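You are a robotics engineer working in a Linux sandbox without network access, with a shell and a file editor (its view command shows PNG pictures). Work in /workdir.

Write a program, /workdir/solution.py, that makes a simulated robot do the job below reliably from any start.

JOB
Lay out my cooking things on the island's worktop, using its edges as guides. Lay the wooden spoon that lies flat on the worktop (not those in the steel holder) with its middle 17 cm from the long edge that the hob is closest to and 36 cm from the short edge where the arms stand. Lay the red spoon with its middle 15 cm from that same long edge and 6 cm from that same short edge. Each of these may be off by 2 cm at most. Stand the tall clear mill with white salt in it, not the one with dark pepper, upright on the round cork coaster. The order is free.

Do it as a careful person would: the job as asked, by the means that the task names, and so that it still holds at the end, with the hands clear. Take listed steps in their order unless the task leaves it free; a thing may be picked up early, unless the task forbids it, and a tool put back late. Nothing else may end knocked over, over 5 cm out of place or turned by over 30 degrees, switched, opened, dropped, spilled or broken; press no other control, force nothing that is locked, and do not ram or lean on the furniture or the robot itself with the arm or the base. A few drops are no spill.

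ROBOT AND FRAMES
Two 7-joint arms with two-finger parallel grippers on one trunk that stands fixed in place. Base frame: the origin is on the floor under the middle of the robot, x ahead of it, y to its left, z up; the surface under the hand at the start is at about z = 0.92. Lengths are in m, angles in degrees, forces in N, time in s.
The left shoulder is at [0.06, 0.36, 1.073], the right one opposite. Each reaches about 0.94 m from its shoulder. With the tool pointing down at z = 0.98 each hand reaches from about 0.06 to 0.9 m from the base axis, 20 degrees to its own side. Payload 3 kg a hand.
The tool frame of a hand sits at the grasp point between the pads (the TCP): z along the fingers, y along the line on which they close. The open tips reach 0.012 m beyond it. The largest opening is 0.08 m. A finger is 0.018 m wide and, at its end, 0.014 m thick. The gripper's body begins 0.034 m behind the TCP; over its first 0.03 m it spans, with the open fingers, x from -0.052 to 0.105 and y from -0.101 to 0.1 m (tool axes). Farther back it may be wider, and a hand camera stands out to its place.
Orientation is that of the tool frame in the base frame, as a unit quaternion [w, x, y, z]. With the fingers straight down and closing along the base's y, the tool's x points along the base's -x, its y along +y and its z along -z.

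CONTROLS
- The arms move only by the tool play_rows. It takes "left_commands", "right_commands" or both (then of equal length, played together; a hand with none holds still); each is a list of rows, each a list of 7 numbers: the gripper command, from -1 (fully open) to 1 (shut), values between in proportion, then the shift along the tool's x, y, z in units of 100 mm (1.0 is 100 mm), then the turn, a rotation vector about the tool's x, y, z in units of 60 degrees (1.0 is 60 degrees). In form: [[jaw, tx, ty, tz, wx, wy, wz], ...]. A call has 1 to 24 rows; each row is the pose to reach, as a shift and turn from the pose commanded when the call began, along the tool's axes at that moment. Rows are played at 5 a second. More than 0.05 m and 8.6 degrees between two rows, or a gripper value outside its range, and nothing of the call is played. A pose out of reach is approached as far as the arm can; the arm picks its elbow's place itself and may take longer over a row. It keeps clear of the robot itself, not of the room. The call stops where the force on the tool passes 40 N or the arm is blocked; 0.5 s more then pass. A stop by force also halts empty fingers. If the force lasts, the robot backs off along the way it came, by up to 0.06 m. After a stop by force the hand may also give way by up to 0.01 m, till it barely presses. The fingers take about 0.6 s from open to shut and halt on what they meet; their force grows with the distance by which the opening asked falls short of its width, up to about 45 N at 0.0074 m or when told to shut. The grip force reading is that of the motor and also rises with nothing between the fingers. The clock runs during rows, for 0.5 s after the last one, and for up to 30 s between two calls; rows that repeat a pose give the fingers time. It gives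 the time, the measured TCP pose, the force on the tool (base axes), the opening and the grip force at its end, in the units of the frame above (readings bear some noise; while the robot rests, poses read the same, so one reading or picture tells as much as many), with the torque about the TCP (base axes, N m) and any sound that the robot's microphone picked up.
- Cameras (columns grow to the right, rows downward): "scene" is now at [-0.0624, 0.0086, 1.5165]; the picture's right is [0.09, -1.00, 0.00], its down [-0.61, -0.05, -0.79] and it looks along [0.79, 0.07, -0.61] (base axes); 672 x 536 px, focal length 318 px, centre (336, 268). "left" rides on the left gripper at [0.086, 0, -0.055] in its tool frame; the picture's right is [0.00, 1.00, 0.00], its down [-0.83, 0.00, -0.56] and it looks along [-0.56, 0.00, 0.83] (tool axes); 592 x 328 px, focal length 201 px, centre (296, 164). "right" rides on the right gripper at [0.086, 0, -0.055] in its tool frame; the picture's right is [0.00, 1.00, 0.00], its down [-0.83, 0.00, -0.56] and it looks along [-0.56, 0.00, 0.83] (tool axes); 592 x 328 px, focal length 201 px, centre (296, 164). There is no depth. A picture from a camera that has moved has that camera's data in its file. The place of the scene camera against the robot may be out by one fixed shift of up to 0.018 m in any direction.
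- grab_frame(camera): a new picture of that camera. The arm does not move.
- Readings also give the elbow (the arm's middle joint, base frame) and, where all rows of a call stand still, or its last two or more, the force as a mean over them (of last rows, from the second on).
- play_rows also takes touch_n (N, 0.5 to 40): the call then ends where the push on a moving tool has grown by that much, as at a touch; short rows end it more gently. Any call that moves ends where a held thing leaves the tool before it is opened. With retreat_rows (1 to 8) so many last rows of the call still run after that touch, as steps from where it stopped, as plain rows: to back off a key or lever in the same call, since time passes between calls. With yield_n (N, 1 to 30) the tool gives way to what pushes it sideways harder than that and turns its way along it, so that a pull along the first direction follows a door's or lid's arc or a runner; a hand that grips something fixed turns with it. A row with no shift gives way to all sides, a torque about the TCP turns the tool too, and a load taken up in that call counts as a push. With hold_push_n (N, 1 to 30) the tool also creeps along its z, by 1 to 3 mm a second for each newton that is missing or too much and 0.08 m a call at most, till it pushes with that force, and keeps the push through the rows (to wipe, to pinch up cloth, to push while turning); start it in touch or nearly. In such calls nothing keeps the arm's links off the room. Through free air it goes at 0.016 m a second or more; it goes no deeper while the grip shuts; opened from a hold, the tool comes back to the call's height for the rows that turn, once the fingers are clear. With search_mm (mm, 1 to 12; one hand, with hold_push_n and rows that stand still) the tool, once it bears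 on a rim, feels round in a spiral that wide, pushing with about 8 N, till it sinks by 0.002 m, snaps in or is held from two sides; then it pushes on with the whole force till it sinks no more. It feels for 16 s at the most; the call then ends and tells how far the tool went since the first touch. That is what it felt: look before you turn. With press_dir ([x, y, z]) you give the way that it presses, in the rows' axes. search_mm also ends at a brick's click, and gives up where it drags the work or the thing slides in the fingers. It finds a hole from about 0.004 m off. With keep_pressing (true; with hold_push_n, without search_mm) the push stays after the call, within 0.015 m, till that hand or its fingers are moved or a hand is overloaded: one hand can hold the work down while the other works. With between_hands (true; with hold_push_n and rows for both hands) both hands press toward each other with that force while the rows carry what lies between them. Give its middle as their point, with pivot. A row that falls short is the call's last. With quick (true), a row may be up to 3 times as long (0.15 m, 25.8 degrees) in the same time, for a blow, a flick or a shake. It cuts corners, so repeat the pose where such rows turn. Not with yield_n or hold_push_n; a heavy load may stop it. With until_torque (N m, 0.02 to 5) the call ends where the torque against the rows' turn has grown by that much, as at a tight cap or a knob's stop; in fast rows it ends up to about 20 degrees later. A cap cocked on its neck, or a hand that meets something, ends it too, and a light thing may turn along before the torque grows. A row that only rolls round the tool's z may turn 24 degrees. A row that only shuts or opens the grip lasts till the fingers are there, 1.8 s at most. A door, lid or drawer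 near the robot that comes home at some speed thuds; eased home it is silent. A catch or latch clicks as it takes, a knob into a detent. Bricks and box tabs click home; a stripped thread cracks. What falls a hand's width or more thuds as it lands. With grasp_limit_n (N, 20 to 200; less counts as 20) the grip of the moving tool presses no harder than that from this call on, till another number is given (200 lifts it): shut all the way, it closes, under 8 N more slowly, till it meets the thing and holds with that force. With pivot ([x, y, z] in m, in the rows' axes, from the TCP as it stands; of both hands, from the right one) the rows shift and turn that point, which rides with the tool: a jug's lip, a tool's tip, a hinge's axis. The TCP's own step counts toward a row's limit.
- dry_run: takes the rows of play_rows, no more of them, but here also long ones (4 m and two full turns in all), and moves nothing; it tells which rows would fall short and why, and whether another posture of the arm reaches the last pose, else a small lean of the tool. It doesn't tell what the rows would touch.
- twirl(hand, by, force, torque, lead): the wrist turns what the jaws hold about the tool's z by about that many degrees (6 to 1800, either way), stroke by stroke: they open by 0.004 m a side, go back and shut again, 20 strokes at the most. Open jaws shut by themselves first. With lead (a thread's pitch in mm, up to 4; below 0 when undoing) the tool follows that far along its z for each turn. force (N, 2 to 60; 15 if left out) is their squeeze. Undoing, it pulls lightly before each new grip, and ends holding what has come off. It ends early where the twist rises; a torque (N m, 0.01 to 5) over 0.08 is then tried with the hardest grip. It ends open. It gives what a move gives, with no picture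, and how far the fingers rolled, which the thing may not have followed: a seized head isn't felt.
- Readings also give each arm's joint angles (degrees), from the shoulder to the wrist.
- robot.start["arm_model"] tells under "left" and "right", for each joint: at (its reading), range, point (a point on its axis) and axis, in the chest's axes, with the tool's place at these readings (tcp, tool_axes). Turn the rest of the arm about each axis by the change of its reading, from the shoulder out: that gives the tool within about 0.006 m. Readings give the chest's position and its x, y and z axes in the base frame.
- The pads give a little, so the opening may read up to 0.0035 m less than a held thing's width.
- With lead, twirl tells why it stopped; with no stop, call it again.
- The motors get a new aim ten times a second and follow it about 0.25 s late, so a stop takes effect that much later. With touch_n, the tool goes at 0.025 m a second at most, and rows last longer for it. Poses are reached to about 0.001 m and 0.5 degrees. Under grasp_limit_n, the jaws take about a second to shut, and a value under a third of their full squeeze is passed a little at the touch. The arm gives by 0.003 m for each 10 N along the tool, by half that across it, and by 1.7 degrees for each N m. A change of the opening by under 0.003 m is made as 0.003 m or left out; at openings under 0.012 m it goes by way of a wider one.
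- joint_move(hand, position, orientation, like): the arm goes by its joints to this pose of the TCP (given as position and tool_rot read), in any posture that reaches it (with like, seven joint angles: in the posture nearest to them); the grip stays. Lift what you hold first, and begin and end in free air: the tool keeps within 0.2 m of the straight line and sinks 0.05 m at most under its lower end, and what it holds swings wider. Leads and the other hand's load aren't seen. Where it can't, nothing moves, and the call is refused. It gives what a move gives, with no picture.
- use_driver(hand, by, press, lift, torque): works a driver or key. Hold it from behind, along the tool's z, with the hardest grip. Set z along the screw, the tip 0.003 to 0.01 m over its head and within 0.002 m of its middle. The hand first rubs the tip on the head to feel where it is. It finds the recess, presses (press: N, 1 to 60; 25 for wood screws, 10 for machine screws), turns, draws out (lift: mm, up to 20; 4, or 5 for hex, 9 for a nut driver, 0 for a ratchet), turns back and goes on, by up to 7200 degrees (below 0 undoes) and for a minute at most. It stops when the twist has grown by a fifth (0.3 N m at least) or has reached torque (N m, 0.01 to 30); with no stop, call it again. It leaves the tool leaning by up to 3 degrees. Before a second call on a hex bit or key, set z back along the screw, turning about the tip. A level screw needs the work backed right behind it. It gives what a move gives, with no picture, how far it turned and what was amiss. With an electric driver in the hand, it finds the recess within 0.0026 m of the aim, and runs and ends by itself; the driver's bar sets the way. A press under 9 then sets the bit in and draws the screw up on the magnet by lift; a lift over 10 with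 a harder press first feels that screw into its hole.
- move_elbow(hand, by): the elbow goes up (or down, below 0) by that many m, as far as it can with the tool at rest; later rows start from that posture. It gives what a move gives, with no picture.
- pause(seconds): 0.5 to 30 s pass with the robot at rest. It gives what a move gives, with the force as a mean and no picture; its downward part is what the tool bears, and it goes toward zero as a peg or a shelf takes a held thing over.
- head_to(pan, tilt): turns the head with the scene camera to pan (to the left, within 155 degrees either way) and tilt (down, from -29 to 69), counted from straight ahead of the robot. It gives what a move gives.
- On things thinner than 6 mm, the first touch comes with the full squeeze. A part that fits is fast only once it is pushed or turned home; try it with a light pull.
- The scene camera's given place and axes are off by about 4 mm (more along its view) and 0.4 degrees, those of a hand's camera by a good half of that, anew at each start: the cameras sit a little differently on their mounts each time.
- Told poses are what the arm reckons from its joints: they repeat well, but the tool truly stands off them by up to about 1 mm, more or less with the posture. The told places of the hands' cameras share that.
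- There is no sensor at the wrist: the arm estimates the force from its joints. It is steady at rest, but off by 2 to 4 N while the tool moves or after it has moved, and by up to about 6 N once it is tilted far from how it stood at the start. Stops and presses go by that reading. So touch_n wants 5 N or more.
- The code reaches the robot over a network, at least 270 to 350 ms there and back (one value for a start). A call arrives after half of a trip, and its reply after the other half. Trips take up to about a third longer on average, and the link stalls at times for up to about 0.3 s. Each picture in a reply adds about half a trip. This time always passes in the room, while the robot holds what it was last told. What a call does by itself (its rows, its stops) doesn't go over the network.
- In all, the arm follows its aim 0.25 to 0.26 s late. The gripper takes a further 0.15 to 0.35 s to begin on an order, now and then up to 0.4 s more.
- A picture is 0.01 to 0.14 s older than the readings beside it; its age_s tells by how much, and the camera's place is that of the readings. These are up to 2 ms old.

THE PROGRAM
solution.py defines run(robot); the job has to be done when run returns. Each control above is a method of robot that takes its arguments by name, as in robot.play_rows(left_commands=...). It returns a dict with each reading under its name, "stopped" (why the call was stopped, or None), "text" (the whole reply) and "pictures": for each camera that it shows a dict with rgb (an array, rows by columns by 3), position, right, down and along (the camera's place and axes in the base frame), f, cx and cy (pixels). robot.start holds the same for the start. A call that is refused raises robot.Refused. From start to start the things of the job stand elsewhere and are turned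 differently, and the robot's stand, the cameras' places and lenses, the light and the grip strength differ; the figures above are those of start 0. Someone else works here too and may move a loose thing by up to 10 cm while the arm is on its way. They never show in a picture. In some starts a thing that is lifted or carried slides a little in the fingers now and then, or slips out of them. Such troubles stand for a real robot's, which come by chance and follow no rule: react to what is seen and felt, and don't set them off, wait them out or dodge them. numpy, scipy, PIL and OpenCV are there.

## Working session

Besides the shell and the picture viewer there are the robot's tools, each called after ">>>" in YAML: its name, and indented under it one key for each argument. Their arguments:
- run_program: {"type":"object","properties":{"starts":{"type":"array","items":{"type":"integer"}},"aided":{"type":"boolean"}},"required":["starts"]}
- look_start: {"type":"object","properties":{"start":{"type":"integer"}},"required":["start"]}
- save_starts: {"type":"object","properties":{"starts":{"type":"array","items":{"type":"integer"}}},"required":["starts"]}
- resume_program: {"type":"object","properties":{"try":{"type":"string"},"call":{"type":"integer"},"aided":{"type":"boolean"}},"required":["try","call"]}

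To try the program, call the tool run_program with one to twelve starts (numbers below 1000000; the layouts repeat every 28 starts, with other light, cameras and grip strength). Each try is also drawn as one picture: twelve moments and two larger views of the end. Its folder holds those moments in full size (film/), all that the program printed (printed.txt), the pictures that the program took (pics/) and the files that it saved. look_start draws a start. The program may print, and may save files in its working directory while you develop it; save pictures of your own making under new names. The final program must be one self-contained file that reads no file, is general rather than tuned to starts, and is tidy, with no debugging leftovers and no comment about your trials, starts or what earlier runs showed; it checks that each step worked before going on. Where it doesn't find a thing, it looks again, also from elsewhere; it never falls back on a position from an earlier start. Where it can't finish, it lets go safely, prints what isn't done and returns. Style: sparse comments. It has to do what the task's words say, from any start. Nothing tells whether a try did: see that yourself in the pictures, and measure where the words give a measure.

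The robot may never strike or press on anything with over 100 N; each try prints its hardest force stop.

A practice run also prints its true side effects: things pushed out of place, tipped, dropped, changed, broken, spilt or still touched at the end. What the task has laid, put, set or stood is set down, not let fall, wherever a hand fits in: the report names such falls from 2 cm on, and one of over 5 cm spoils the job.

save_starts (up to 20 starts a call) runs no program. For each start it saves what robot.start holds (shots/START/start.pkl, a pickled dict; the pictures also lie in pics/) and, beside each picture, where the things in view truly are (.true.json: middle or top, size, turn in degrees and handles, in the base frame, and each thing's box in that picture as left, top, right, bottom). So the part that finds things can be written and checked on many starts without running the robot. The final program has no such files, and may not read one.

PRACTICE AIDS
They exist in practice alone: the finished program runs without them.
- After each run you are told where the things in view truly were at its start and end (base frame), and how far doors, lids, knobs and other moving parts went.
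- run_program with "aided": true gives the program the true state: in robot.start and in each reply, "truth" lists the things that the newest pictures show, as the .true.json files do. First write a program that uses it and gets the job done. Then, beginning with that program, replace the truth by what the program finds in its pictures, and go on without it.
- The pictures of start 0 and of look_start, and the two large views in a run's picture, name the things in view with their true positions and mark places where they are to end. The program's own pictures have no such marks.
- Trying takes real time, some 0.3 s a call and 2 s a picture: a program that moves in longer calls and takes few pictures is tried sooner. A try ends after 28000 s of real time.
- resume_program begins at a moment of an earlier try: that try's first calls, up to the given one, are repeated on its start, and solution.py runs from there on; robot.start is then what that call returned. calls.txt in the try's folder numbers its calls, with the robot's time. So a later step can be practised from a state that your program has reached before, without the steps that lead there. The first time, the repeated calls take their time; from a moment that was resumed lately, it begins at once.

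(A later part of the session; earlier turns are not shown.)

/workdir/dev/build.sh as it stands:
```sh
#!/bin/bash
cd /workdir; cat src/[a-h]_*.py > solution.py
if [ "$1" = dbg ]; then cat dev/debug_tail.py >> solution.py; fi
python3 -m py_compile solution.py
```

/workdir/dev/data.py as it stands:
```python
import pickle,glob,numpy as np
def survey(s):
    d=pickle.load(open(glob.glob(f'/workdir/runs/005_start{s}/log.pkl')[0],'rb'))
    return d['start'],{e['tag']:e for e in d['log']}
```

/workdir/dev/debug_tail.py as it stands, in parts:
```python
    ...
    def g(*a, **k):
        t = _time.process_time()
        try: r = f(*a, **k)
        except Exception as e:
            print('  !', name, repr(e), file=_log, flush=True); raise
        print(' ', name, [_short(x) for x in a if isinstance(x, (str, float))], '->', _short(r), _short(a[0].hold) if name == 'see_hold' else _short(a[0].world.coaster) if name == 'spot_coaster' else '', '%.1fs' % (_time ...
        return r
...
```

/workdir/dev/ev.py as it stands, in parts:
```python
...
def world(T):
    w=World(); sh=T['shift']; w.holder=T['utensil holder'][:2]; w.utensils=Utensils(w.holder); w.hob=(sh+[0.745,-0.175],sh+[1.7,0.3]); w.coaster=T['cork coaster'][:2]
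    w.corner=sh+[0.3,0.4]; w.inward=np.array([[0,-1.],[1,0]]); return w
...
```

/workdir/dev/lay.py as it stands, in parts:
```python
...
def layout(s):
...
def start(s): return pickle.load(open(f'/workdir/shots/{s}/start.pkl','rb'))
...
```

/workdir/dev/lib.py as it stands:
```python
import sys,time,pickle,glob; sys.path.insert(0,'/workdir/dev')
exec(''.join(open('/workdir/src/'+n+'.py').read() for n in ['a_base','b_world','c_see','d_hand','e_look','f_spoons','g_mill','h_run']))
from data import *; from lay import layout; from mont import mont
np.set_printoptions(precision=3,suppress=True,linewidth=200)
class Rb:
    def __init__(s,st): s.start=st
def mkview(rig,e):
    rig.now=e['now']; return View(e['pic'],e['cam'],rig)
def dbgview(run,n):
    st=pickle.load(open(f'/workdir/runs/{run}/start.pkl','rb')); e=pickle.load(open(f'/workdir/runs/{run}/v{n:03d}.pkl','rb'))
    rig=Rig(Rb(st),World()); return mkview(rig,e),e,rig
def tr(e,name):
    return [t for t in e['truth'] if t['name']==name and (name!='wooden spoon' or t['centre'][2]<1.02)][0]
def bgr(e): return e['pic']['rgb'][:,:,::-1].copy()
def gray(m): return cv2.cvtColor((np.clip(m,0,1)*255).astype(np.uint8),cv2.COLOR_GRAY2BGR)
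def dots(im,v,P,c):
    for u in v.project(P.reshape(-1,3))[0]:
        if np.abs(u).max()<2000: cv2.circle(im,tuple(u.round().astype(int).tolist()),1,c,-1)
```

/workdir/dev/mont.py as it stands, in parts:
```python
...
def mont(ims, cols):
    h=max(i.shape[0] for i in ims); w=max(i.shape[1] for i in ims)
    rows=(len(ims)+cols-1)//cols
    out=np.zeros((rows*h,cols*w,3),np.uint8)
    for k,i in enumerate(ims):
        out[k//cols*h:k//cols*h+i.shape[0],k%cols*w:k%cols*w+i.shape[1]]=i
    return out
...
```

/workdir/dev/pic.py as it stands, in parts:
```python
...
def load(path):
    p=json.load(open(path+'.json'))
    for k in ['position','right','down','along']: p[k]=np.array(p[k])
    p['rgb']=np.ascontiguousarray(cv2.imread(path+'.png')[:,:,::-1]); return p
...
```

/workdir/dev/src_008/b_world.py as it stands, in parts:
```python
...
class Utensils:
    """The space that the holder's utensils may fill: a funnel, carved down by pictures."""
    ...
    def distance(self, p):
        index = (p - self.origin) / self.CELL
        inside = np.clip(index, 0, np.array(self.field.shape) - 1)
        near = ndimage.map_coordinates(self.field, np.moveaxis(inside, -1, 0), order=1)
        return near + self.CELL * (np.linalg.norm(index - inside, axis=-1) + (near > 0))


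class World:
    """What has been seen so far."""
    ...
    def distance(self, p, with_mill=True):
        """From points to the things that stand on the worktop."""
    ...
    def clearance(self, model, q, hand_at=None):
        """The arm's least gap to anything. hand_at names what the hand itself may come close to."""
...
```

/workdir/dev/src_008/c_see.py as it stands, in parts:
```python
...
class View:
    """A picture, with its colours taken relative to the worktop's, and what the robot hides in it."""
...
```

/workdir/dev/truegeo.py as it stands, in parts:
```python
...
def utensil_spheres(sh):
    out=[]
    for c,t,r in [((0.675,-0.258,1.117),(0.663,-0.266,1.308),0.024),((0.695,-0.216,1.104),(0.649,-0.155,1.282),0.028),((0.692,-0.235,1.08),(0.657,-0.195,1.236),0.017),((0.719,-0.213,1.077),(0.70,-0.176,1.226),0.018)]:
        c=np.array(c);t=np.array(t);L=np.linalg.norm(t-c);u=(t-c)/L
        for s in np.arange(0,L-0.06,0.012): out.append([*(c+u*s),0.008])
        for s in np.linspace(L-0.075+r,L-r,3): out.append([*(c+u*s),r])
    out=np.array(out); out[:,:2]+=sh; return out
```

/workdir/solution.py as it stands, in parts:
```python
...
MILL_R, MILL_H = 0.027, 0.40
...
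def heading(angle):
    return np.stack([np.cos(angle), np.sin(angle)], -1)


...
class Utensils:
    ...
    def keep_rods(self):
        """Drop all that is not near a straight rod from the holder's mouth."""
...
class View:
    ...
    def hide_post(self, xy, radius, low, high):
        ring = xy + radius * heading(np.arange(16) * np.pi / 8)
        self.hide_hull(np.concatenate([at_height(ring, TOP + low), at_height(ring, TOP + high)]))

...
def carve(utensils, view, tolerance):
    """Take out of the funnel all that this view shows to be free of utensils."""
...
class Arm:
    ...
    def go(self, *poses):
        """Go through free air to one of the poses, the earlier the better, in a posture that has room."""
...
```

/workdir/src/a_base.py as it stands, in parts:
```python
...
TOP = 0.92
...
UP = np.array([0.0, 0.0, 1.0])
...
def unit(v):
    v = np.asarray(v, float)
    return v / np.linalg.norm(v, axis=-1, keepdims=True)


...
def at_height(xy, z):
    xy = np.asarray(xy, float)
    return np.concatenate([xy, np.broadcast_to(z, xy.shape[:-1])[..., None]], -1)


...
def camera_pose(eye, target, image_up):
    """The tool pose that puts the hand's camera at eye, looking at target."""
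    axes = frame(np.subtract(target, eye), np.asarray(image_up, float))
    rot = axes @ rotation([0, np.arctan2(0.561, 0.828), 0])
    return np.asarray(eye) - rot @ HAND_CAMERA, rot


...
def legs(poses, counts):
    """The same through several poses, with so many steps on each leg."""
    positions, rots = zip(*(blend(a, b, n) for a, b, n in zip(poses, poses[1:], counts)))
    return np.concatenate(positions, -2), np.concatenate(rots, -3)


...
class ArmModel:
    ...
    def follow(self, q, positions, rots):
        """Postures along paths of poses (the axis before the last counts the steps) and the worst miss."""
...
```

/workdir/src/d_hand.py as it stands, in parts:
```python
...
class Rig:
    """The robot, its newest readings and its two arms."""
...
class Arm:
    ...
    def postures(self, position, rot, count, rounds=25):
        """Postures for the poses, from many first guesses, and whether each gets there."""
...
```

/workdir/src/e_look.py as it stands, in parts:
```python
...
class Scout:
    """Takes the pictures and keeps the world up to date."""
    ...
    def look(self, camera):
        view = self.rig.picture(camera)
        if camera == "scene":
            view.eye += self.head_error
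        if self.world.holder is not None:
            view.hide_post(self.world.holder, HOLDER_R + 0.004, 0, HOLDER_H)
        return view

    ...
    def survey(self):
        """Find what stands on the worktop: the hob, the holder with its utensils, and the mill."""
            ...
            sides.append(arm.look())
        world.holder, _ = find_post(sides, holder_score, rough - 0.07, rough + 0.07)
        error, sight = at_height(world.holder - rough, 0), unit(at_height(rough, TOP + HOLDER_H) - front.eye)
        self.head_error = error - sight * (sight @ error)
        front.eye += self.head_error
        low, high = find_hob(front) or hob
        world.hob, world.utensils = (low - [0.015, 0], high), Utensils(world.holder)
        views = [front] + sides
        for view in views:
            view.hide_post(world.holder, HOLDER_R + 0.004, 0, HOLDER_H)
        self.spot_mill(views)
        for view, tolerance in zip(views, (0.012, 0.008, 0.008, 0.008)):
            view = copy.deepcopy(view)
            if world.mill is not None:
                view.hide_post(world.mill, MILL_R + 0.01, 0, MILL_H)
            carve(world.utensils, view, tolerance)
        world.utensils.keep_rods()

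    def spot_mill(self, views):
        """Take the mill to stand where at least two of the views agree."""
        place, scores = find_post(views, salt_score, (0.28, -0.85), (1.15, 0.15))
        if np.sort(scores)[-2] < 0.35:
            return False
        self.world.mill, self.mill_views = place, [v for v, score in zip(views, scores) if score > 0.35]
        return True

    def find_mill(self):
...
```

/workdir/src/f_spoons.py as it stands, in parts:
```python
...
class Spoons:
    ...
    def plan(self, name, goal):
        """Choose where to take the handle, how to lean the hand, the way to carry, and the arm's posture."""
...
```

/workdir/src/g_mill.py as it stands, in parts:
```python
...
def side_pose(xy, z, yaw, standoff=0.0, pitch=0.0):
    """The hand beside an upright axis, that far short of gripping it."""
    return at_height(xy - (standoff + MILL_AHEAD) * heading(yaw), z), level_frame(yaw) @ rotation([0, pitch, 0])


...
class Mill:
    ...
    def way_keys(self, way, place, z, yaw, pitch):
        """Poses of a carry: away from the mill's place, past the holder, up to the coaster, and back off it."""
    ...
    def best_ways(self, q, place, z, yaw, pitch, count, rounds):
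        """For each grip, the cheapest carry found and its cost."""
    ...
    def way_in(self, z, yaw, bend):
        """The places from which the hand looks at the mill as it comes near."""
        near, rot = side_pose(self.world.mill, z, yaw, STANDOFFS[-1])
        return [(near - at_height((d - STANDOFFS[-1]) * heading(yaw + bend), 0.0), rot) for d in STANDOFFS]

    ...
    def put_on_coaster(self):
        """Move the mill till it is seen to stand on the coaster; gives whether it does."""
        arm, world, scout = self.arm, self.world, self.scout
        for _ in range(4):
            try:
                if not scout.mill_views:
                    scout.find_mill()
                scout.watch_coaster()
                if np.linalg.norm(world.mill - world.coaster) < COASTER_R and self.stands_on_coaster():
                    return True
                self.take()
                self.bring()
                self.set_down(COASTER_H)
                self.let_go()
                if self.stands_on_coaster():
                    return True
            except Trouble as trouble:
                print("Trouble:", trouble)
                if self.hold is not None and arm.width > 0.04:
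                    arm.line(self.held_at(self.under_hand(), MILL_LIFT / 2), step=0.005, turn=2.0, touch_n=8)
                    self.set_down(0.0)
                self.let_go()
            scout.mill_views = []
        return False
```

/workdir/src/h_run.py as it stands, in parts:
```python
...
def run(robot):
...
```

```bash
cd /workdir; export OMP_NUM_THREADS=1 OPENBLAS_NUM_THREADS=1; cat dev/mont.py; cat dev/fake.py | head -80; cat dev/truegeo.py | head -40
```

```text
import sys, cv2, numpy as np, pickle
def mont(ims, cols):
    h=max(i.shape[0] for i in ims); w=max(i.shape[1] for i in ims)
    rows=(len(ims)+cols-1)//cols
    out=np.zeros((rows*h,cols*w,3),np.uint8)
    for k,i in enumerate(ims):
        out[k//cols*h:k//cols*h+i.shape[0],k%cols*w:k%cols*w+i.shape[1]]=i
    return out
if __name__=='__main__':
    for g in range(0,28,6):
        ims=[]
        for s in range(g,g+6):
            d=pickle.load(open(f'shots/{s}/start.pkl','rb'))
            im=d['pictures']['scene']['rgb'][:,:,::-1].copy()
            cv2.putText(im,str(s),(5,25),0,0.9,(0,255,255),2)
            ims.append(im)
        cv2.imwrite(f'view/m{g}.png',mont(ims,3))
"""Kinematic stand-in for the robot, to check plans offline."""
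import numpy as np, copy
class Fake:
    class Refused(Exception): pass
    def __init__(s,st,g):
        s.start=st; s.g=g; s.m={h:g['ArmModel'](st,h) for h in('left','right')}; s.q={h:s.m[h].q0.copy() for h in s.m}; s.trace=[]; s.n=0; s.jaw={'left':-1,'right':-1}
    def state(s):
        o={'stopped':None,'text':''}; s.n+=1
        for h in s.m:
            p,R=s.m[h].pose(s.q[h]); x,y,z,w=s.g['Rotation'].from_matrix(R).as_quat()
            o[h+'_position']=p.tolist(); o[h+'_tool_rot']=[w,x,y,z]; o[h+'_joint angles']=np.degrees(s.q[h]).tolist(); o[h+'_grip_width']=0.04*(1-s.jaw[h])
        return o
    def joint_move(s,hand,position,orientation,like):
        q=np.radians(like)
        for x in s.g['between'](s.q[hand],q,30): s.trace.append((hand,x))
        s.q[hand]=q; return s.state()
    def play_rows(s,**k):
        for h in s.m:
            rows=k.get(h+'_commands')
            if not rows: continue
            p0,R0=s.m[h].pose(s.q[h]); last=np.zeros(7)
            for r in rows:
                r=np.array(r); assert np.linalg.norm(r[1:4]-last[1:4])<0.5; last=r
                s.q[h],miss=s.m[h].solve(s.q[h],p0+R0@r[1:4]*0.1,R0@s.g['Rotation'].from_rotvec(r[4:]*np.radians(60)).as_matrix(),6)
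                s.trace.append((h,s.q[h])); s.jaw[h]=r[0]
                if miss>0.003: print('   miss',h,miss)
        return s.state()
    def head_to(s,**k): return s.state()
import numpy as np
def utensil_spheres(sh):
    out=[]
    for c,t,r in [((0.675,-0.258,1.117),(0.663,-0.266,1.308),0.024),((0.695,-0.216,1.104),(0.649,-0.155,1.282),0.028),((0.692,-0.235,1.08),(0.657,-0.195,1.236),0.017),((0.719,-0.213,1.077),(0.70,-0.176,1.226),0.018)]:
        c=np.array(c);t=np.array(t);L=np.linalg.norm(t-c);u=(t-c)/L
        for s in np.arange(0,L-0.06,0.012): out.append([*(c+u*s),0.008])
        for s in np.linspace(L-0.075+r,L-r,3): out.append([*(c+u*s),r])
    out=np.array(out); out[:,:2]+=sh; return out
```

```bash
cd /workdir; export OMP_NUM_THREADS=1 OPENBLAS_NUM_THREADS=1; cat > dev/replay.py <<'E'
exec(open('/workdir/dev/lib.py').read())
import os
from truegeo import utensil_spheres
def surveyed(run):
    """world as after the survey, from the run's first four pictures"""
    files=sorted(glob.glob(f'/workdir/runs/{run}/v*.pkl')); es=[pickle.load(open(f,'rb')) for f in files[:4]]
    st=pickle.load(open(f'/workdir/runs/{run}/start.pkl','rb')); rig=Rig(Rb(st),World()); sc=Scout(rig); it=iter(es)
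    def picture(camera):
        e=next(it); assert e['cam']==camera; rig.now=e['now']; return View(e['pic'],camera,rig)
    rig.picture=picture; rig.call=lambda *a,**k:None; sc.arms_aside=lambda:None; sc.beside_holder=lambda *a:None
    sc.survey(); T=layout(int(run.split('start')[1])%28); w=rig.world
    w.coaster=T['cork coaster'][:2].copy(); w.corner=T['shift']+[0.3,0.4]
    return rig,sc,T,es
E
cat > /tmp/a.py <<'E'
exec(open('/workdir/dev/replay.py').read())
rig,sc,T,es=surveyed('009_start208'); w=rig.world; u=w.utensils
print(w.holder,w.mill,w.hob,u.filled.sum())
S=utensil_spheres(T['shift'])
ims=[]
for ax,(a,b) in enumerate(((1,0),(1,2),(0,2))):
    im=np.full((420,420,3),255,np.uint8); c=u.cells[u.filled]; o=np.array([*w.holder,TOP+0.28])
    f=lambda p:(int(210+(p[a]-o[a])*1000*(-1 if a==1 else 1)),int(210-(p[b]-o[b])*1000))
    for p in c: cv2.circle(im,f(p),3,(180,180,180),-1)
    for s in S: cv2.circle(im,f(s),int(s[3]*1000),(0,0,255),1)
    cv2.circle(im,f([*w.mill,TOP+.2]),27,(255,0,0),1); ims.append(im)
top=mont(ims,3)
pics=mont([cv2.resize(bgr(e),(420,int(420*e['pic']['rgb'].shape[0]/e['pic']['rgb'].shape[1]))) for e in es[1:]],3)
cv2.imwrite('/workdir/view/a.png',np.vstack([top,pics]))
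E
python3 /tmp/a.py
```

```text
[ 0.769 -0.244] [ 0.929 -0.214] (array([ 0.8  , -0.175]), array([1.775, 0.28 ])) 2924
```

View /workdir/view/a.png

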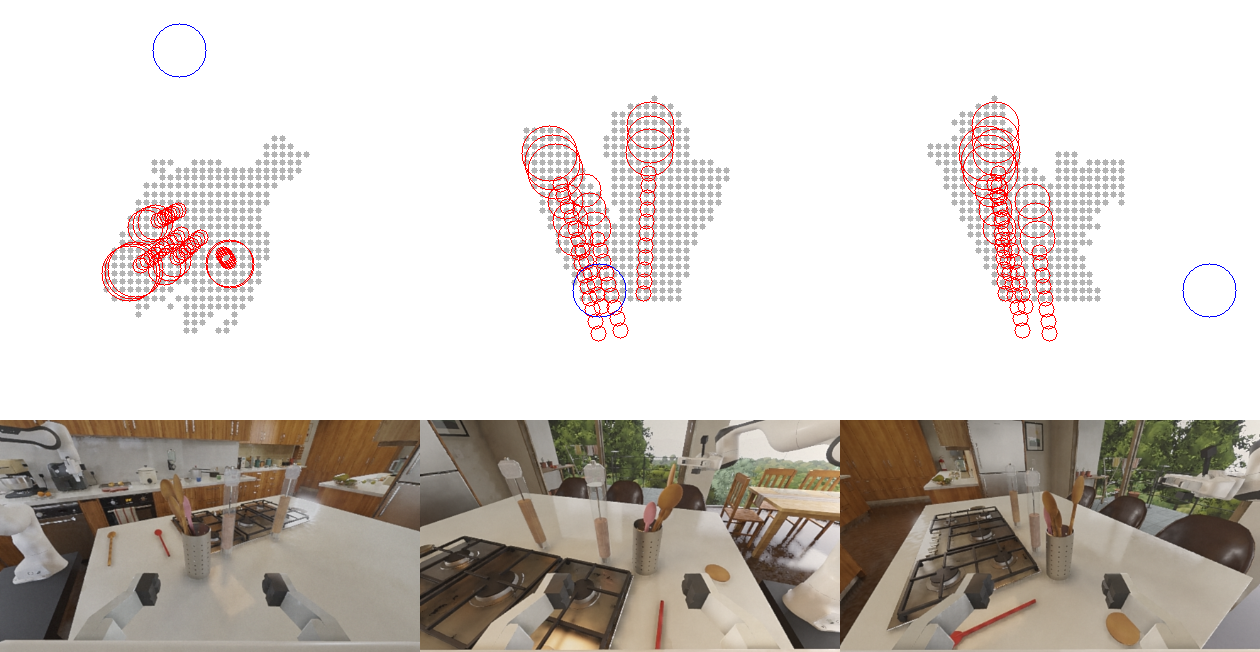

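```bash
cd /workdir; export OMP_NUM_THREADS=1 OPENBLAS_NUM_THREADS=1; cat > /tmp/a.py <<'E'
exec(open('/workdir/dev/replay.py').read())
rig,sc,T,es=surveyed('009_start208'); w=rig.world
print({k:v for k,v in T.items()})
full=Utensils(w.holder); C=full.cells[full.filled]; S=utensil_spheres(T['shift'])
d=(np.linalg.norm(C[:,None]-S[:,:3],axis=-1)-S[:,3]).min(1); rel=C[:,:2]-w.holder
C=C[(d>0.025)&((rel[:,1]<0.0)|(rel[:,0]>0.03))][::7]
res=[]
for side in('left','right'):
  arm=getattr(rig,side); rig.now=es[3]['now']
  for dx in (-0.25,-0.18,-0.1,0,0.1):
   for dy in ((0.1,0.18,0.25) if side=='left' else (-0.05,-0.12,-0.2,-0.28)):
    for z in (1.42,1.47,1.52):
      eye=np.array([*(w.holder+[dx,dy]),z]); tgt=at_height(w.holder+[0.03,-0.04],TOP+0.29)
      G=eye+(C-eye)*((TOP-z)/(C[:,2]-z))[:,None]; g=G[:,:2]-T['shift']
      white=(g[:,0]>0.3)&(g[:,0]<2)&(g[:,1]>-0.85)&(g[:,1]<0.4)&~((g[:,0]>0.76)&(g[:,1]>-0.175)&(g[:,1]<0.28))
      ray=unit(C-eye); rel=S[:,:3]-eye; perp=np.linalg.norm(np.cross(ray[:,None],rel[None]),axis=-1)-S[:,3]
      white&=perp.min(1)>0.012
      for upn,up in (('up',UP),):
        p,R=camera_pose(eye,tgt,up); q,ok=arm.postures(p,R,60); gap=np.where(ok,w.clearance(arm.model,q),-1)
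        res.append((white.mean(),side,dx,dy,z,upn,gap.max()))
for r in sorted([r for r in res if r[-1]>0.03],reverse=True)[:25]: print(np.round(r[0],2),r[1:-1],np.round(r[-1],3))
E
python3 /tmp/a.py
```

```text
{'wooden spoon': array([0.43 , 0.13 , 0.927]), 'island far end': array([0.55, 0.03, 0.92]), 'silicone spoon': array([0.679, 0.049, 0.927]), 'salt mill': array([ 0.927, -0.216,  1.085]), 'cork coaster': array([ 0.48 , -0.285,  0.923]), 'utensil holder': array([ 0.765, -0.245,  1.02 ]), 'shift': array([0.05, 0.  ])}
0.87 ('left', -0.1, 0.1, 1.52, 'up') 0.042
0.84 ('left', -0.1, 0.18, 1.52, 'up') 0.067
0.82 ('left', -0.18, 0.1, 1.52, 'up') 0.067
0.81 ('left', -0.1, 0.1, 1.47, 'up') 0.085
0.79 ('left', -0.18, 0.18, 1.52, 'up') 0.067
0.76 ('left', -0.25, 0.1, 1.52, 'up') 0.067
0.75 ('left', -0.18, 0.1, 1.47, 'up') 0.101
0.74 ('left', -0.25, 0.18, 1.52, 'up') 0.068
0.71 ('left', -0.1, 0.25, 1.52, 'up') 0.067
0.7 ('left', -0.1, 0.18, 1.47, 'up') 0.102
0.69 ('left', -0.25, 0.1, 1.47, 'up') 0.112
0.67 ('left', -0.1, 0.1, 1.42, 'up') 0.041
0.65 ('left', -0.18, 0.25, 1.52, 'up') 0.067
0.63 ('left', -0.18, 0.18, 1.47, 'up') 0.117
0.62 ('right', -0.1, -0.05, 1.47, 'up') 0.067
0.6 ('left', -0.25, 0.25, 1.52, 'up') 0.068
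0.6 ('left', 0, 0.25, 1.47, 'up') 0.104
0.57 ('left', 0, 0.18, 1.42, 'up') 0.054
0.57 ('right', -0.18, -0.05, 1.52, 'up') 0.051
0.57 ('left', -0.25, 0.18, 1.47, 'up') 0.118
0.56 ('left', -0.18, 0.1, 1.42, 'up') 0.057
0.55 ('left', -0.1, 0.25, 1.47, 'up') 0.118
0.53 ('right', -0.18, -0.05, 1.47, 'up') 0.095
0.52 ('right', -0.25, -0.05, 1.52, 'up') 0.067
0.51 ('left', -0.1, 0.18, 1.42, 'up') 0.06
```

```bash
cd /workdir; python3 - <<'E'
def sub(f,a,b):
    s=open(f).read(); assert s.count(a)==1,(f,a,s.count(a)); open(f,'w').write(s.replace(a,b))
sub('src/e_look.py','''        for view, tolerance in zip(views, (0.012, 0.008, 0.008, 0.008)):
            view = copy.deepcopy(view)
            if world.mill is not None:
                view.hide_post(world.mill, MILL_R + 0.01, 0, MILL_H)
            carve(world.utensils, view, tolerance)
        world.utensils.keep_rods()
''','''        for view in views:
            self.trim_utensils(view, 0.012 if view is front else 0.008)
        self.look_over_holder(0.0)

    def trim_utensils(self, view, tolerance):
        view = copy.deepcopy(view)
        if self.world.mill is not None:
            view.hide_post(self.world.mill, MILL_R + 0.01, 0, MILL_H)
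        carve(self.world.utensils, view, tolerance)

    def look_over_holder(self, turn):
        """Narrow the utensils down from above, where the plain worktop lies behind them."""
        holder = self.world.holder
        eye, target = holder + 0.2 * heading(2.4 + turn), at_height(holder + [0.02, -0.03], TOP + 0.27)
        self.rig.left.go(*(camera_pose(at_height(eye, TOP + height), target, UP) for height in (0.58, 0.55)))
        self.trim_utensils(self.look("left"), 0.008)
        self.world.utensils.keep_rods()
''')
sub('src/g_mill.py','''        for _ in range(4):
            try:
                if not scout.mill_views:
                    scout.find_mill()
''','''        for turn in (None, 0.5, -0.4, 0.9):
            try:
                if not scout.mill_views:
                    scout.find_mill()
                if turn:
                    scout.look_over_holder(turn)
''')
E
dev/build.sh dbg; cat >> solution.py <<'E'
def _run(robot):
    rig = Rig(robot, World()); scout = Scout(rig); scout.survey()
    for turn in (0.5, -0.4): scout.look_over_holder(turn)
E
echo $((236%28)) $((264%28)) $((229%28)) $((232%28)) $((233%28)) $((235%28)) $((243%28))
```

```text
12 12 5 8 9 11 19
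```

>>> run_program:
  starts: [208,236,264,229,232,233,235,243]
  aided: true

```text
start 208: the program ran to its end; ended at 41 s after 19 calls; force stops 0; side effects: none; picture: runs/010_start208/film.png
truly, at the start (base frame, m): wooden spoon middle [0.43, 0.13, 0.927], turned 90.0 degrees; island far end top [0.55, 0.03, 0.92], turned 90.0 degrees; silicone spoon middle [0.679, 0.049, 0.927], turned 90.0 degrees; salt mill middle [0.927, -0.216, 1.085], turned -75.0 degrees; cork coaster middle [0.48, -0.285, 0.923], turned -50.0 degrees; wooden spoon middle [0.725, -0.258, 1.117], turned -153.0 degrees; wooden spoon middle [0.745, -0.216, 1.104], turned 129.0 degrees; wooden spoon middle [0.742, -0.235, 1.08], turned 131.0 degrees; silicone spatula middle [0.769, -0.213, 1.077], turned 121.0 degrees; utensil holder middle [0.765, -0.245, 1.02], turned 90.0 degrees
truly, at the end (base frame, m): wooden spoon middle [0.43, 0.13, 0.927], turned 90.0 degrees; island far end top [0.55, 0.03, 0.92], turned 90.0 degrees; silicone spoon middle [0.679, 0.049, 0.927], turned 90.0 degrees; salt mill middle [0.927, -0.216, 1.085], turned -75.0 degrees; cork coaster middle [0.48, -0.285, 0.923], turned -50.0 degrees; wooden spoon middle [0.745, -0.216, 1.104], turned 129.0 degrees; salt mill top middle [0.927, -0.216, 1.277], turned to -0.0 degrees (shut 0.0, open 360.0); wooden spoon middle [0.725, -0.258, 1.117], turned -153.0 degrees; silicone spatula middle [0.769, -0.213, 1.077], turned 121.0 degrees; wooden spoon middle [0.742, -0.235, 1.08], turned 131.0 degrees; utensil holder middle [0.765, -0.245, 1.02], turned 90.0 degrees
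truly, parts that move: salt mill top turns from 0 (shut) to 360 (open) degrees: -0 at the start, -0 to -0 on the way, -0 at the end

start 236: the program ran to its end; ended at 43 s after 19 calls; force stops 0; side effects: none; picture: runs/010_start236/film.png
truly, at the start (base frame, m): wooden spoon middle [0.43, 0.13, 0.927], turned 90.0 degrees; island far end top [0.55, 0.03, 0.92], turned 90.0 degrees; silicone spoon middle [0.679, 0.049, 0.927], turned 90.0 degrees; salt mill middle [0.927, -0.216, 1.085], turned -75.0 degrees; cork coaster middle [0.48, -0.285, 0.923], turned -50.0 degrees; wooden spoon middle [0.745, -0.216, 1.104], turned 129.0 degrees; wooden spoon middle [0.725, -0.258, 1.117], turned -153.0 degrees; wooden spoon middle [0.742, -0.235, 1.08], turned 131.0 degrees; silicone spatula middle [0.769, -0.213, 1.077], turned 121.0 degrees
truly, at the end (base frame, m): wooden spoon middle [0.43, 0.13, 0.927], turned 90.0 degrees; island far end top [0.55, 0.03, 0.92], turned 90.0 degrees; silicone spoon middle [0.679, 0.049, 0.927], turned 90.0 degrees; salt mill middle [0.927, -0.216, 1.085], turned -75.0 degrees; cork coaster middle [0.48, -0.285, 0.923], turned -50.0 degrees; wooden spoon middle [0.745, -0.216, 1.104], turned 129.0 degrees; salt mill top middle [0.927, -0.216, 1.277], turned to -0.0 degrees (shut 0.0, open 360.0); wooden spoon middle [0.725, -0.258, 1.117], turned -153.0 degrees; silicone spatula middle [0.769, -0.213, 1.077], turned 121.0 degrees; wooden spoon middle [0.742, -0.235, 1.08], turned 131.0 degrees; utensil holder middle [0.765, -0.245, 1.02], turned 90.0 degrees
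truly, parts that move: salt mill top turns from 0 (shut) to 360 (open) degrees: -0 at the start, -0 to -0 on the way, -0 at the end

start 264: the program ran to its end; ended at 41 s after 19 calls; force stops 0; side effects: none; picture: runs/010_start264/film.png
truly, at the start (base frame, m): wooden spoon middle [0.43, 0.13, 0.927], turned 90.0 degrees; island far end top [0.55, 0.03, 0.92], turned 90.0 degrees; silicone spoon middle [0.679, 0.049, 0.927], turned 90.0 degrees; salt mill middle [0.927, -0.216, 1.085], turned -75.0 degrees; cork coaster middle [0.48, -0.285, 0.923], turned -50.0 degrees; wooden spoon middle [0.725, -0.258, 1.117], turned -153.0 degrees; wooden spoon middle [0.745, -0.216, 1.104], turned 129.0 degrees; wooden spoon middle [0.742, -0.235, 1.08], turned 131.0 degrees; silicone spatula middle [0.769, -0.213, 1.077], turned 121.0 degrees; utensil holder middle [0.765, -0.245, 1.02], turned 90.0 degrees; salt mill top middle [0.927, -0.216, 1.277], turned to -0.0 degrees (shut 0.0, open 360.0)
truly, at the end (base frame, m): wooden spoon middle [0.43, 0.13, 0.927], turned 90.0 degrees; island far end top [0.55, 0.03, 0.92], turned 90.0 degrees; silicone spoon middle [0.679, 0.049, 0.927], turned 90.0 degrees; salt mill middle [0.927, -0.216, 1.085], turned -75.0 degrees; cork coaster middle [0.48, -0.285, 0.923], turned -50.0 degrees; wooden spoon middle [0.745, -0.216, 1.104], turned 129.0 degrees; salt mill top middle [0.927, -0.216, 1.277], turned to -0.0 degrees (shut 0.0, open 360.0); wooden spoon middle [0.725, -0.258, 1.117], turned -153.0 degrees; silicone spatula middle [0.769, -0.213, 1.077], turned 121.0 degrees; wooden spoon middle [0.742, -0.235, 1.08], turned 131.0 degrees; utensil holder middle [0.765, -0.245,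 1.02], turned 90.0 degrees
truly, parts that move: salt mill top turns from 0 (shut) to 360 (open) degrees: -0 at the start, -0 to -0 on the way, -0 at the end

start 229: the program ran to its end; ended at 39 s after 19 calls; force stops 0; side effects: none; picture: runs/010_start229/film.png
truly, at the start (base frame, m): wooden spoon middle [0.405, 0.06, 0.927], turned 90.0 degrees; island far end top [0.5, 0.03, 0.92], turned 90.0 degrees; silicone spoon middle [0.599, 0.02, 0.927], turned 90.0 degrees; salt mill middle [0.865, -0.225, 1.085], turned 39.0 degrees; cork coaster middle [0.525, -0.228, 0.923], turned 143.0 degrees; wooden spoon middle [0.675, -0.258, 1.117], turned -153.0 degrees; wooden spoon middle [0.695, -0.216, 1.104], turned 129.0 degrees; wooden spoon middle [0.692, -0.235, 1.08], turned 131.0 degrees; silicone spatula middle [0.719, -0.213, 1.077], turned 121.0 degrees; salt mill top middle [0.865, -0.225, 1.277], turned to -0.0 degrees (shut 0.0, open 360.0); utensil holder middle [0.715, -0.245, 1.02], turned 90.0 degrees
truly, at the end (base frame, m): wooden spoon middle [0.405, 0.06, 0.927], turned 90.0 degrees; island far end top [0.5, 0.03, 0.92], turned 90.0 degrees; silicone spoon middle [0.599, 0.02, 0.927], turned 90.0 degrees; salt mill middle [0.865, -0.225, 1.085], turned 39.0 degrees; cork coaster middle [0.525, -0.228, 0.923], turned 143.0 degrees; wooden spoon middle [0.695, -0.216, 1.104], turned 129.0 degrees; salt mill top middle [0.865, -0.225, 1.277], turned to -0.0 degrees (shut 0.0, open 360.0); wooden spoon middle [0.675, -0.258, 1.117], turned -153.0 degrees; silicone spatula middle [0.719, -0.213, 1.077], turned 121.0 degrees; wooden spoon middle [0.692, -0.235, 1.08], turned 131.0 degrees; utensil holder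 middle [0.715, -0.245, 1.02], turned 90.0 degrees
truly, parts that move: salt mill top turns from 0 (shut) to 360 (open) degrees: -0 at the start, -0 to -0 on the way, -0 at the end

start 232: the program ran to its end; ended at 41 s after 19 calls; force stops 0; side effects: none; picture: runs/010_start232/film.png
truly, at the start (base frame, m): wooden spoon middle [0.59, -0.011, 0.927], turned 90.0 degrees; island far end top [0.55, 0.03, 0.92], turned 90.0 degrees; silicone spoon middle [0.369, -0.044, 0.927], turned 90.0 degrees; salt mill middle [0.935, -0.29, 1.085], turned -129.0 degrees; cork coaster middle [0.498, -0.278, 0.923], turned 105.0 degrees; wooden spoon middle [0.725, -0.258, 1.117], turned -153.0 degrees; wooden spoon middle [0.745, -0.216, 1.104], turned 129.0 degrees; wooden spoon middle [0.742, -0.235, 1.08], turned 131.0 degrees; silicone spatula middle [0.769, -0.213, 1.077], turned 121.0 degrees; utensil holder middle [0.765, -0.245, 1.02], turned 90.0 degrees
truly, at the end (base frame, m): wooden spoon middle [0.59, -0.011, 0.927], turned 90.0 degrees; island far end top [0.55, 0.03, 0.92], turned 90.0 degrees; silicone spoon middle [0.369, -0.044, 0.927], turned 90.0 degrees; salt mill middle [0.935, -0.29, 1.085], turned -129.0 degrees; cork coaster middle [0.498, -0.278, 0.923], turned 105.0 degrees; wooden spoon middle [0.745, -0.216, 1.104], turned 129.0 degrees; wooden spoon middle [0.725, -0.258, 1.117], turned -153.0 degrees; silicone spatula middle [0.769, -0.213, 1.077], turned 121.0 degrees; wooden spoon middle [0.742, -0.235, 1.08], turned 131.0 degrees; salt mill top middle [0.935, -0.29, 1.277], turned to -0.0 degrees (shut 0.0, open 360.0); utensil holder middle [0.765, -0.245, 1.02], turned 90.0 degrees
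truly, parts that move: salt mill top turns from 0 (shut) to 360 (open) degrees: -0 at the start, -0 to -0 on the way, -0 at the end

start 233: the program ran to its end; ended at 42 s after 19 calls; force stops 0; side effects: none; picture: runs/010_start233/film.png
truly, at the start (base frame, m): wooden spoon middle [0.683, 0.21, 0.927], turned 90.0 degrees; island far end top [0.55, 0.08, 0.92], turned 90.0 degrees; silicone spoon middle [0.535, 0.053, 0.927], turned 90.0 degrees; salt mill middle [0.916, -0.232, 1.085], turned -158.0 degrees; cork coaster middle [0.549, -0.243, 0.923], turned 32.0 degrees; wooden spoon middle [0.725, -0.208, 1.117], turned -153.0 degrees; wooden spoon middle [0.745, -0.166, 1.104], turned 129.0 degrees; wooden spoon middle [0.742, -0.185, 1.08], turned 131.0 degrees; silicone spatula middle [0.769, -0.163, 1.077], turned 121.0 degrees; utensil holder middle [0.765, -0.195, 1.02], turned 90.0 degrees
truly, at the end (base frame, m): wooden spoon middle [0.683, 0.21, 0.927], turned 90.0 degrees; island far end top [0.55, 0.08, 0.92], turned 90.0 degrees; silicone spoon middle [0.535, 0.053, 0.927], turned 90.0 degrees; salt mill middle [0.916, -0.232, 1.085], turned -158.0 degrees; cork coaster middle [0.549, -0.243, 0.923], turned 32.0 degrees; wooden spoon middle [0.745, -0.166, 1.104], turned 129.0 degrees; wooden spoon middle [0.725, -0.208, 1.117], turned -153.0 degrees; salt mill top middle [0.916, -0.232, 1.277], turned to -0.0 degrees (shut 0.0, open 360.0); silicone spatula middle [0.769, -0.163, 1.077], turned 121.0 degrees; wooden spoon middle [0.742, -0.185, 1.08], turned 131.0 degrees; utensil holder middle [0.765, -0.195, 1.02], turned 90.0 degrees
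truly, parts that move: salt mill top turns from 0 (shut) to 360 (open) degrees: -0 at the start, -0 to -0 on the way, -0 at the end

start 235: the program ran to its end; ended at 39 s after 19 calls; force stops 0; side effects: none; picture: runs/010_start235/film.png
truly, at the start (base frame, m): wooden spoon middle [0.404, 0.088, 0.927], turned 90.0 degrees; island far end top [0.5, 0.03, 0.92], turned 90.0 degrees; silicone spoon middle [0.643, 0.076, 0.927], turned 90.0 degrees; salt mill middle [0.972, -0.242, 1.085], turned -160.0 degrees; cork coaster middle [0.505, -0.224, 0.923], turned -150.0 degrees; wooden spoon middle [0.695, -0.216, 1.104], turned 129.0 degrees; wooden spoon middle [0.675, -0.258, 1.117], turned -153.0 degrees; wooden spoon middle [0.692, -0.235, 1.08], turned 131.0 degrees; silicone spatula middle [0.719, -0.213, 1.077], turned 121.0 degrees; utensil holder middle [0.715, -0.245, 1.02], turned 90.0 degrees
truly, at the end (base frame, m): wooden spoon middle [0.404, 0.088, 0.927], turned 90.0 degrees; island far end top [0.5, 0.03, 0.92], turned 90.0 degrees; silicone spoon middle [0.643, 0.076, 0.927], turned 90.0 degrees; salt mill middle [0.972, -0.242, 1.085], turned -160.0 degrees; cork coaster middle [0.505, -0.224, 0.923], turned -150.0 degrees; wooden spoon middle [0.695, -0.216, 1.104], turned 129.0 degrees; wooden spoon middle [0.675, -0.258, 1.117], turned -153.0 degrees; silicone spatula middle [0.719, -0.213, 1.077], turned 121.0 degrees; wooden spoon middle [0.692, -0.235, 1.08], turned 131.0 degrees; salt mill top middle [0.972, -0.242, 1.277], turned to -0.0 degrees (shut 0.0, open 360.0); utensil holder middle [0.715, -0.245, 1.02], turned 90.0 degrees
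truly, parts that move: salt mill top turns from 0 (shut) to 360 (open) degrees: -0 at the start, -0 to -0 on the way, -0 at the end

start 243: the program ran to its end; ended at 49 s after 20 calls; force stops 0; side effects: none; picture: runs/010_start243/film.png
truly, at the start (base frame, m): wooden spoon middle [0.334, 0.28, 0.927], turned 90.0 degrees; island far end top [0.5, 0.08, 0.92], turned 90.0 degrees; silicone spoon middle [0.326, -0.056, 0.927], turned 90.0 degrees; salt mill middle [0.9, -0.171, 1.085], turned -68.0 degrees; cork coaster middle [0.432, -0.249, 0.923], turned -1.0 degrees; wooden spoon middle [0.695, -0.166, 1.104], turned 129.0 degrees; wooden spoon middle [0.675, -0.208, 1.117], turned -153.0 degrees; wooden spoon middle [0.692, -0.185, 1.08], turned 131.0 degrees; silicone spatula middle [0.719, -0.163, 1.077], turned 121.0 degrees; utensil holder middle [0.715, -0.195, 1.02], turned 90.0 degrees
truly, at the end (base frame, m): wooden spoon middle [0.334, 0.28, 0.927], turned 90.0 degrees; island far end top [0.5, 0.08, 0.92], turned 90.0 degrees; silicone spoon middle [0.326, -0.056, 0.927], turned 90.0 degrees; salt mill middle [0.9, -0.171, 1.085], turned -68.0 degrees; cork coaster middle [0.432, -0.249, 0.923], turned -1.0 degrees; wooden spoon middle [0.695, -0.166, 1.104], turned 129.0 degrees; wooden spoon middle [0.675, -0.208, 1.117], turned -153.0 degrees; salt mill top middle [0.9, -0.171, 1.277], turned to -0.0 degrees (shut 0.0, open 360.0); silicone spatula middle [0.719, -0.163, 1.077], turned 121.0 degrees; wooden spoon middle [0.692, -0.185, 1.08], turned 131.0 degrees; utensil holder middle [0.715, -0.195, 1.02], turned 90.0 degrees
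truly, parts that move: salt mill top turns from 0 (shut) to 360 (open) degrees: -0 at the start, -0 to -0 on the way, -0 at the end
```

```bash
cd /workdir; export OMP_NUM_THREADS=1 OPENBLAS_NUM_THREADS=1; dev/build.sh dbg; cat > dev/replay.py <<'E'
exec(open('/workdir/dev/lib.py').read())
import os
from truegeo import utensil_spheres
def surveyed(run):
    """world as after the survey, from the run's first pictures"""
    files=sorted(glob.glob(f'/workdir/runs/{run}/v*.pkl')); es=[pickle.load(open(f,'rb')) for f in files[:7]]
    st=pickle.load(open(f'/workdir/runs/{run}/start.pkl','rb')); rig=Rig(Rb(st),World()); sc=Scout(rig); it=iter(es)
    def picture(camera):
        e=next(it); assert e['cam']==camera; rig.now=e['now']; return View(e['pic'],camera,rig)
    rig.picture=picture; rig.call=lambda *a,**k:None; sc.arms_aside=lambda:None; rig.left.go=rig.right.go=lambda *a:None
    sc.survey(); T=layout(int(run.split('start')[1])%28); w=rig.world
    w.coaster=T['cork coaster'][:2].copy(); w.corner=T['shift']+[0.3,0.4]
    return rig,sc,T,es
def draw(w,T,n=210):
    u=w.utensils; S=utensil_spheres(T['shift']); ims=[]; k=n/0.36
    for a,b in ((1,0),(1,2),(0,2)):
        im=np.full((n,n,3),255,np.uint8); c=u.cells[u.filled]; o=np.array([*w.holder,TOP+0.28])
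        f=lambda p:(int(n/2+(p[a]-o[a])*k*(-1 if a==1 else 1)),int(n/2-(p[b]-o[b])*k))
        for p in c: cv2.circle(im,f(p),2,(150,150,150),-1)
        for s in S: cv2.circle(im,f(s),int(s[3]*k),(0,0,255),1)
        ims.append(im)
    return mont(ims,3)
E
cat > /tmp/a.py <<'E'
exec(open('/workdir/dev/replay.py').read())
ims=[]
for d in sorted(glob.glob('/workdir/runs/010_*')):
    run=os.path.basename(d); rig,sc,T,es=surveyed(run); w=rig.world; S=utensil_spheres(T['shift']); S=S[S[:,2]>TOP+0.2]
    o=[]; im=[draw(w,T,150)]
    for k in range(3):
        if k: sc.look_over_holder(0)
        o.append((int(w.utensils.filled.sum()),round(w.utensils.distance(S[:,:3]).max()*1000)))
    im.append(draw(w,T,150)); im.append(cv2.resize(bgr(es[4]),(270,150))); ims.append(np.hstack(im)); print(run,o)
cv2.imwrite('/workdir/view/a.png',np.vstack(ims))
E
python3 /tmp/a.py
```

```text
010_start208 [(2297, 9), (2254, 9), (2062, 9)]
010_start229 [(2233, 8), (2197, 8), (2033, 8)]
010_start232 [(2471, 8), (2426, 8), (2215, 8)]
010_start233 [(2384, 8), (2344, 8), (2175, 8)]
010_start235 [(2215, 0), (2159, 0), (1974, 0)]
010_start236 [(2202, 9), (2165, 9), (2011, 9)]
010_start243 [(2149, 8), (2098, 8), (1970, 8)]
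010_start264 [(2336, 0), (2286, 0), (2110, 0)]
```

View /workdir/view/a.png

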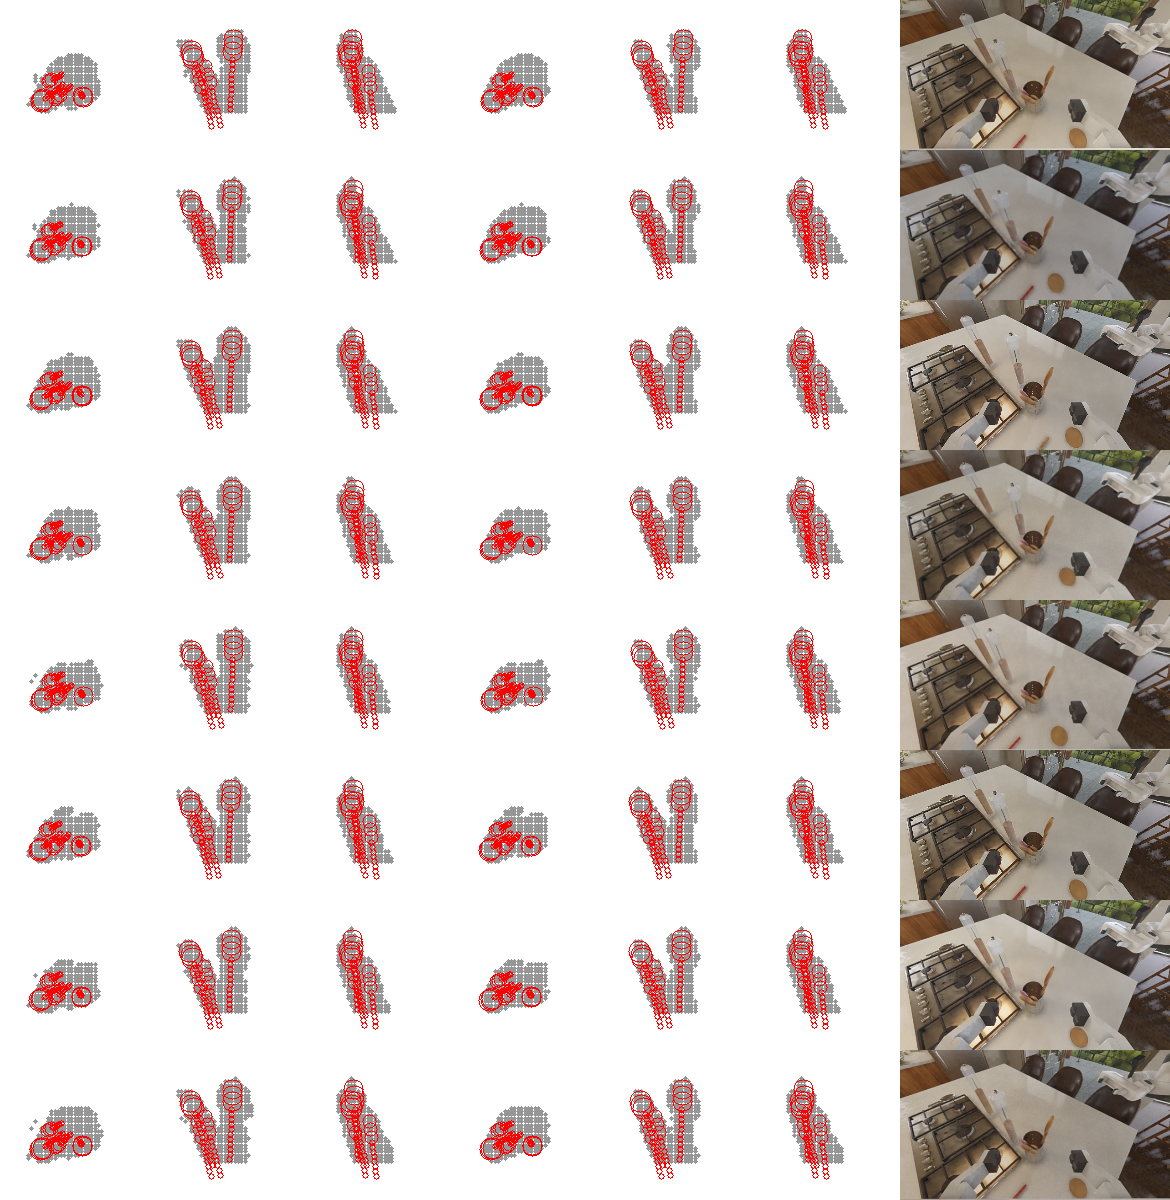

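```bash
cd /workdir; export OMP_NUM_THREADS=1 OPENBLAS_NUM_THREADS=1; cat > /tmp/a.py <<'E'
exec(open('/workdir/dev/replay.py').read())
for d in sorted(glob.glob('/workdir/runs/010_*')):
    run=os.path.basename(d); rig,sc,T,es=surveyed(run); w=rig.world; m=Mill(rig,sc); arm=rig.right; S=utensil_spheres(T['shift'])
    tw=copy.copy(w); tw.holder=T['utensil holder'][:2]; tw.mill=T['salt mill'][:2]
    class U: distance=staticmethod(lambda p:(np.linalg.norm(p[...,None,:]-S[:,:3],axis=-1)-S[:,3]).min(-1))
    tw.utensils=U; out=[]
    for k in range(3):
        t=time.time()
        try: z,yaw,bend,q=m.plan()
        except Trouble as e: out.append(str(e)); continue
        ps,_=arm.model.follow(q,*legs(m.way_in(z,yaw,bend)+[side_pose(w.mill,z,yaw)],(4,4,4)))
        ways,cost=m.best_ways(ps[-1:],w.mill,np.array([z]),np.array([yaw]),0.0,80,5)
        p2,_=arm.model.follow(ps[-1],*legs(m.way_keys(ways[0],w.mill,z,yaw,0.0),(8,10,10,4,4)))
        out.append('z%.2f y%d in %d/%d carry %d/%d c%.0f'%(z-TOP,np.degrees(yaw),w.clearance(arm.model,ps,'mill').min()*1e3,tw.clearance(arm.model,ps,'mill').min()*1e3,w.clearance(arm.model,p2,'mill').min()*1e3,tw.clearance(arm.model,p2,'mill').min()*1e3,cost[0]))
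    print(run[-3:],' | '.join(out))
E
python3 /tmp/a.py; python3 - <<'E'
import sys; sys.path.insert(0,'/workdir/dev')
from lay import layout
import numpy as np
for i in range(28):
    T=layout(i); print(i,T['shift'].round(2),(T['salt mill'][:2]-T['utensil holder'][:2]).round(2),(T['cork coaster'][:2]-T['utensil holder'][:2]).round(2),end=' | ' if i%2==0 else '\n')
E
```

```text
208 z0.29 y67 in 28/39 carry 45/52 c7 | z0.29 y66 in 27/41 carry 46/57 c8 | z0.29 y67 in 29/38 carry 47/54 c8
229 z0.30 y81 in 51/51 carry 56/44 c4 | z0.30 y80 in 51/51 carry 57/46 c4 | z0.30 y81 in 51/51 carry 57/45 c4
232 z0.29 y60 in 51/50 carry 59/55 c4 | z0.29 y60 in 51/50 carry 59/63 c4 | z0.28 y60 in 51/50 carry 55/53 c4
233 z0.30 y67 in 48/50 carry 56/53 c3 | z0.30 y67 in 48/50 carry 56/51 c3 | z0.30 y68 in 49/50 carry 54/51 c4
235 z0.24 y50 in 28/29 carry 45/56 c4 | z0.24 y50 in 28/28 carry 46/56 c4 | z0.24 y50 in 29/29 carry 47/53 c4
236 z0.29 y64 in 24/39 carry 43/53 c5 | z0.29 y65 in 23/33 carry 43/52 c5 | z0.29 y65 in 24/41 carry 43/54 c6
243 z0.28 y72 in 52/53 carry 64/65 c3 | z0.27 y72 in 52/53 carry 58/68 c3 | z0.28 y72 in 52/53 carry 59/68 c3
264 z0.27 y67 in 21/43 carry 39/62 c6 | z0.27 y66 in 18/40 carry 38/61 c7 | z0.27 y66 in 18/40 carry 36/60 c8
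0 [0. 0.] [ 0.17 -0.18] [-0.32 -0.04] | 1 [0. 0.] [ 0.25 -0.1 ] [-0.21  0.  ]
2 [0. 0.] [ 0.11 -0.19] [-0.37  0.16] | 3 [ 0.   -0.05] [ 0.19 -0.12] [-0.23  0.02]
4 [0. 0.] [ 0.12 -0.18] [-0.37  0.05] | 5 [0. 0.] [0.15 0.02] [-0.19  0.02]
6 [0.   0.05] [ 0.24 -0.14] [-0.27 -0.06] | 7 [0.  0.1] [ 0.28 -0.17] [-0.34 -0.05]
8 [0.05 0.  ] [ 0.17 -0.04] [-0.27 -0.03] | 9 [0.05 0.05] [ 0.15 -0.04] [-0.22 -0.05]
10 [0. 0.] [-0.01 -0.11] [-0.28 -0.03] | 11 [0. 0.] [0.26 0.  ] [-0.21  0.02]
12 [0.05 0.  ] [0.16 0.03] [-0.29 -0.04] | 13 [0.05 0.05] [-0.01 -0.12] [-0.38 -0.06]
14 [0.05 0.  ] [ 0.09 -0.13] [-0.3  -0.05] | 15 [0. 0.] [ 0.15 -0.09] [-0.22  0.05]
16 [0.05 0.05] [ 0.13 -0.12] [-0.35  0.05] | 17 [0.1 0. ] [ 0.09 -0.1 ] [-0.3   0.16]
18 [0. 0.] [ 0.24 -0.1 ] [-0.36  0.03] | 19 [0.   0.05] [0.19 0.02] [-0.28 -0.05]
20 [0.   0.05] [ 0.1  -0.19] [-0.36 -0.03] | 21 [0. 0.] [ 0.16 -0.16] [-0.28 -0.05]
22 [ 0.   -0.05] [ 0.16 -0.18] [-0.22 -0.06] | 23 [0. 0.] [ 0.28 -0.13] [-0.34  0.2 ]
24 [ 0.   -0.05] [ 0.14 -0.1 ] [-0.26 -0.05] | 25 [0.05 0.  ] [ 0.15 -0.11] [-0.38  0.01]
26 [0. 0.] [ 0.12 -0.17] [-0.19 -0.03] | 27 [0. 0.] [ 0.22 -0.21] [-0.26 -0.05]
```

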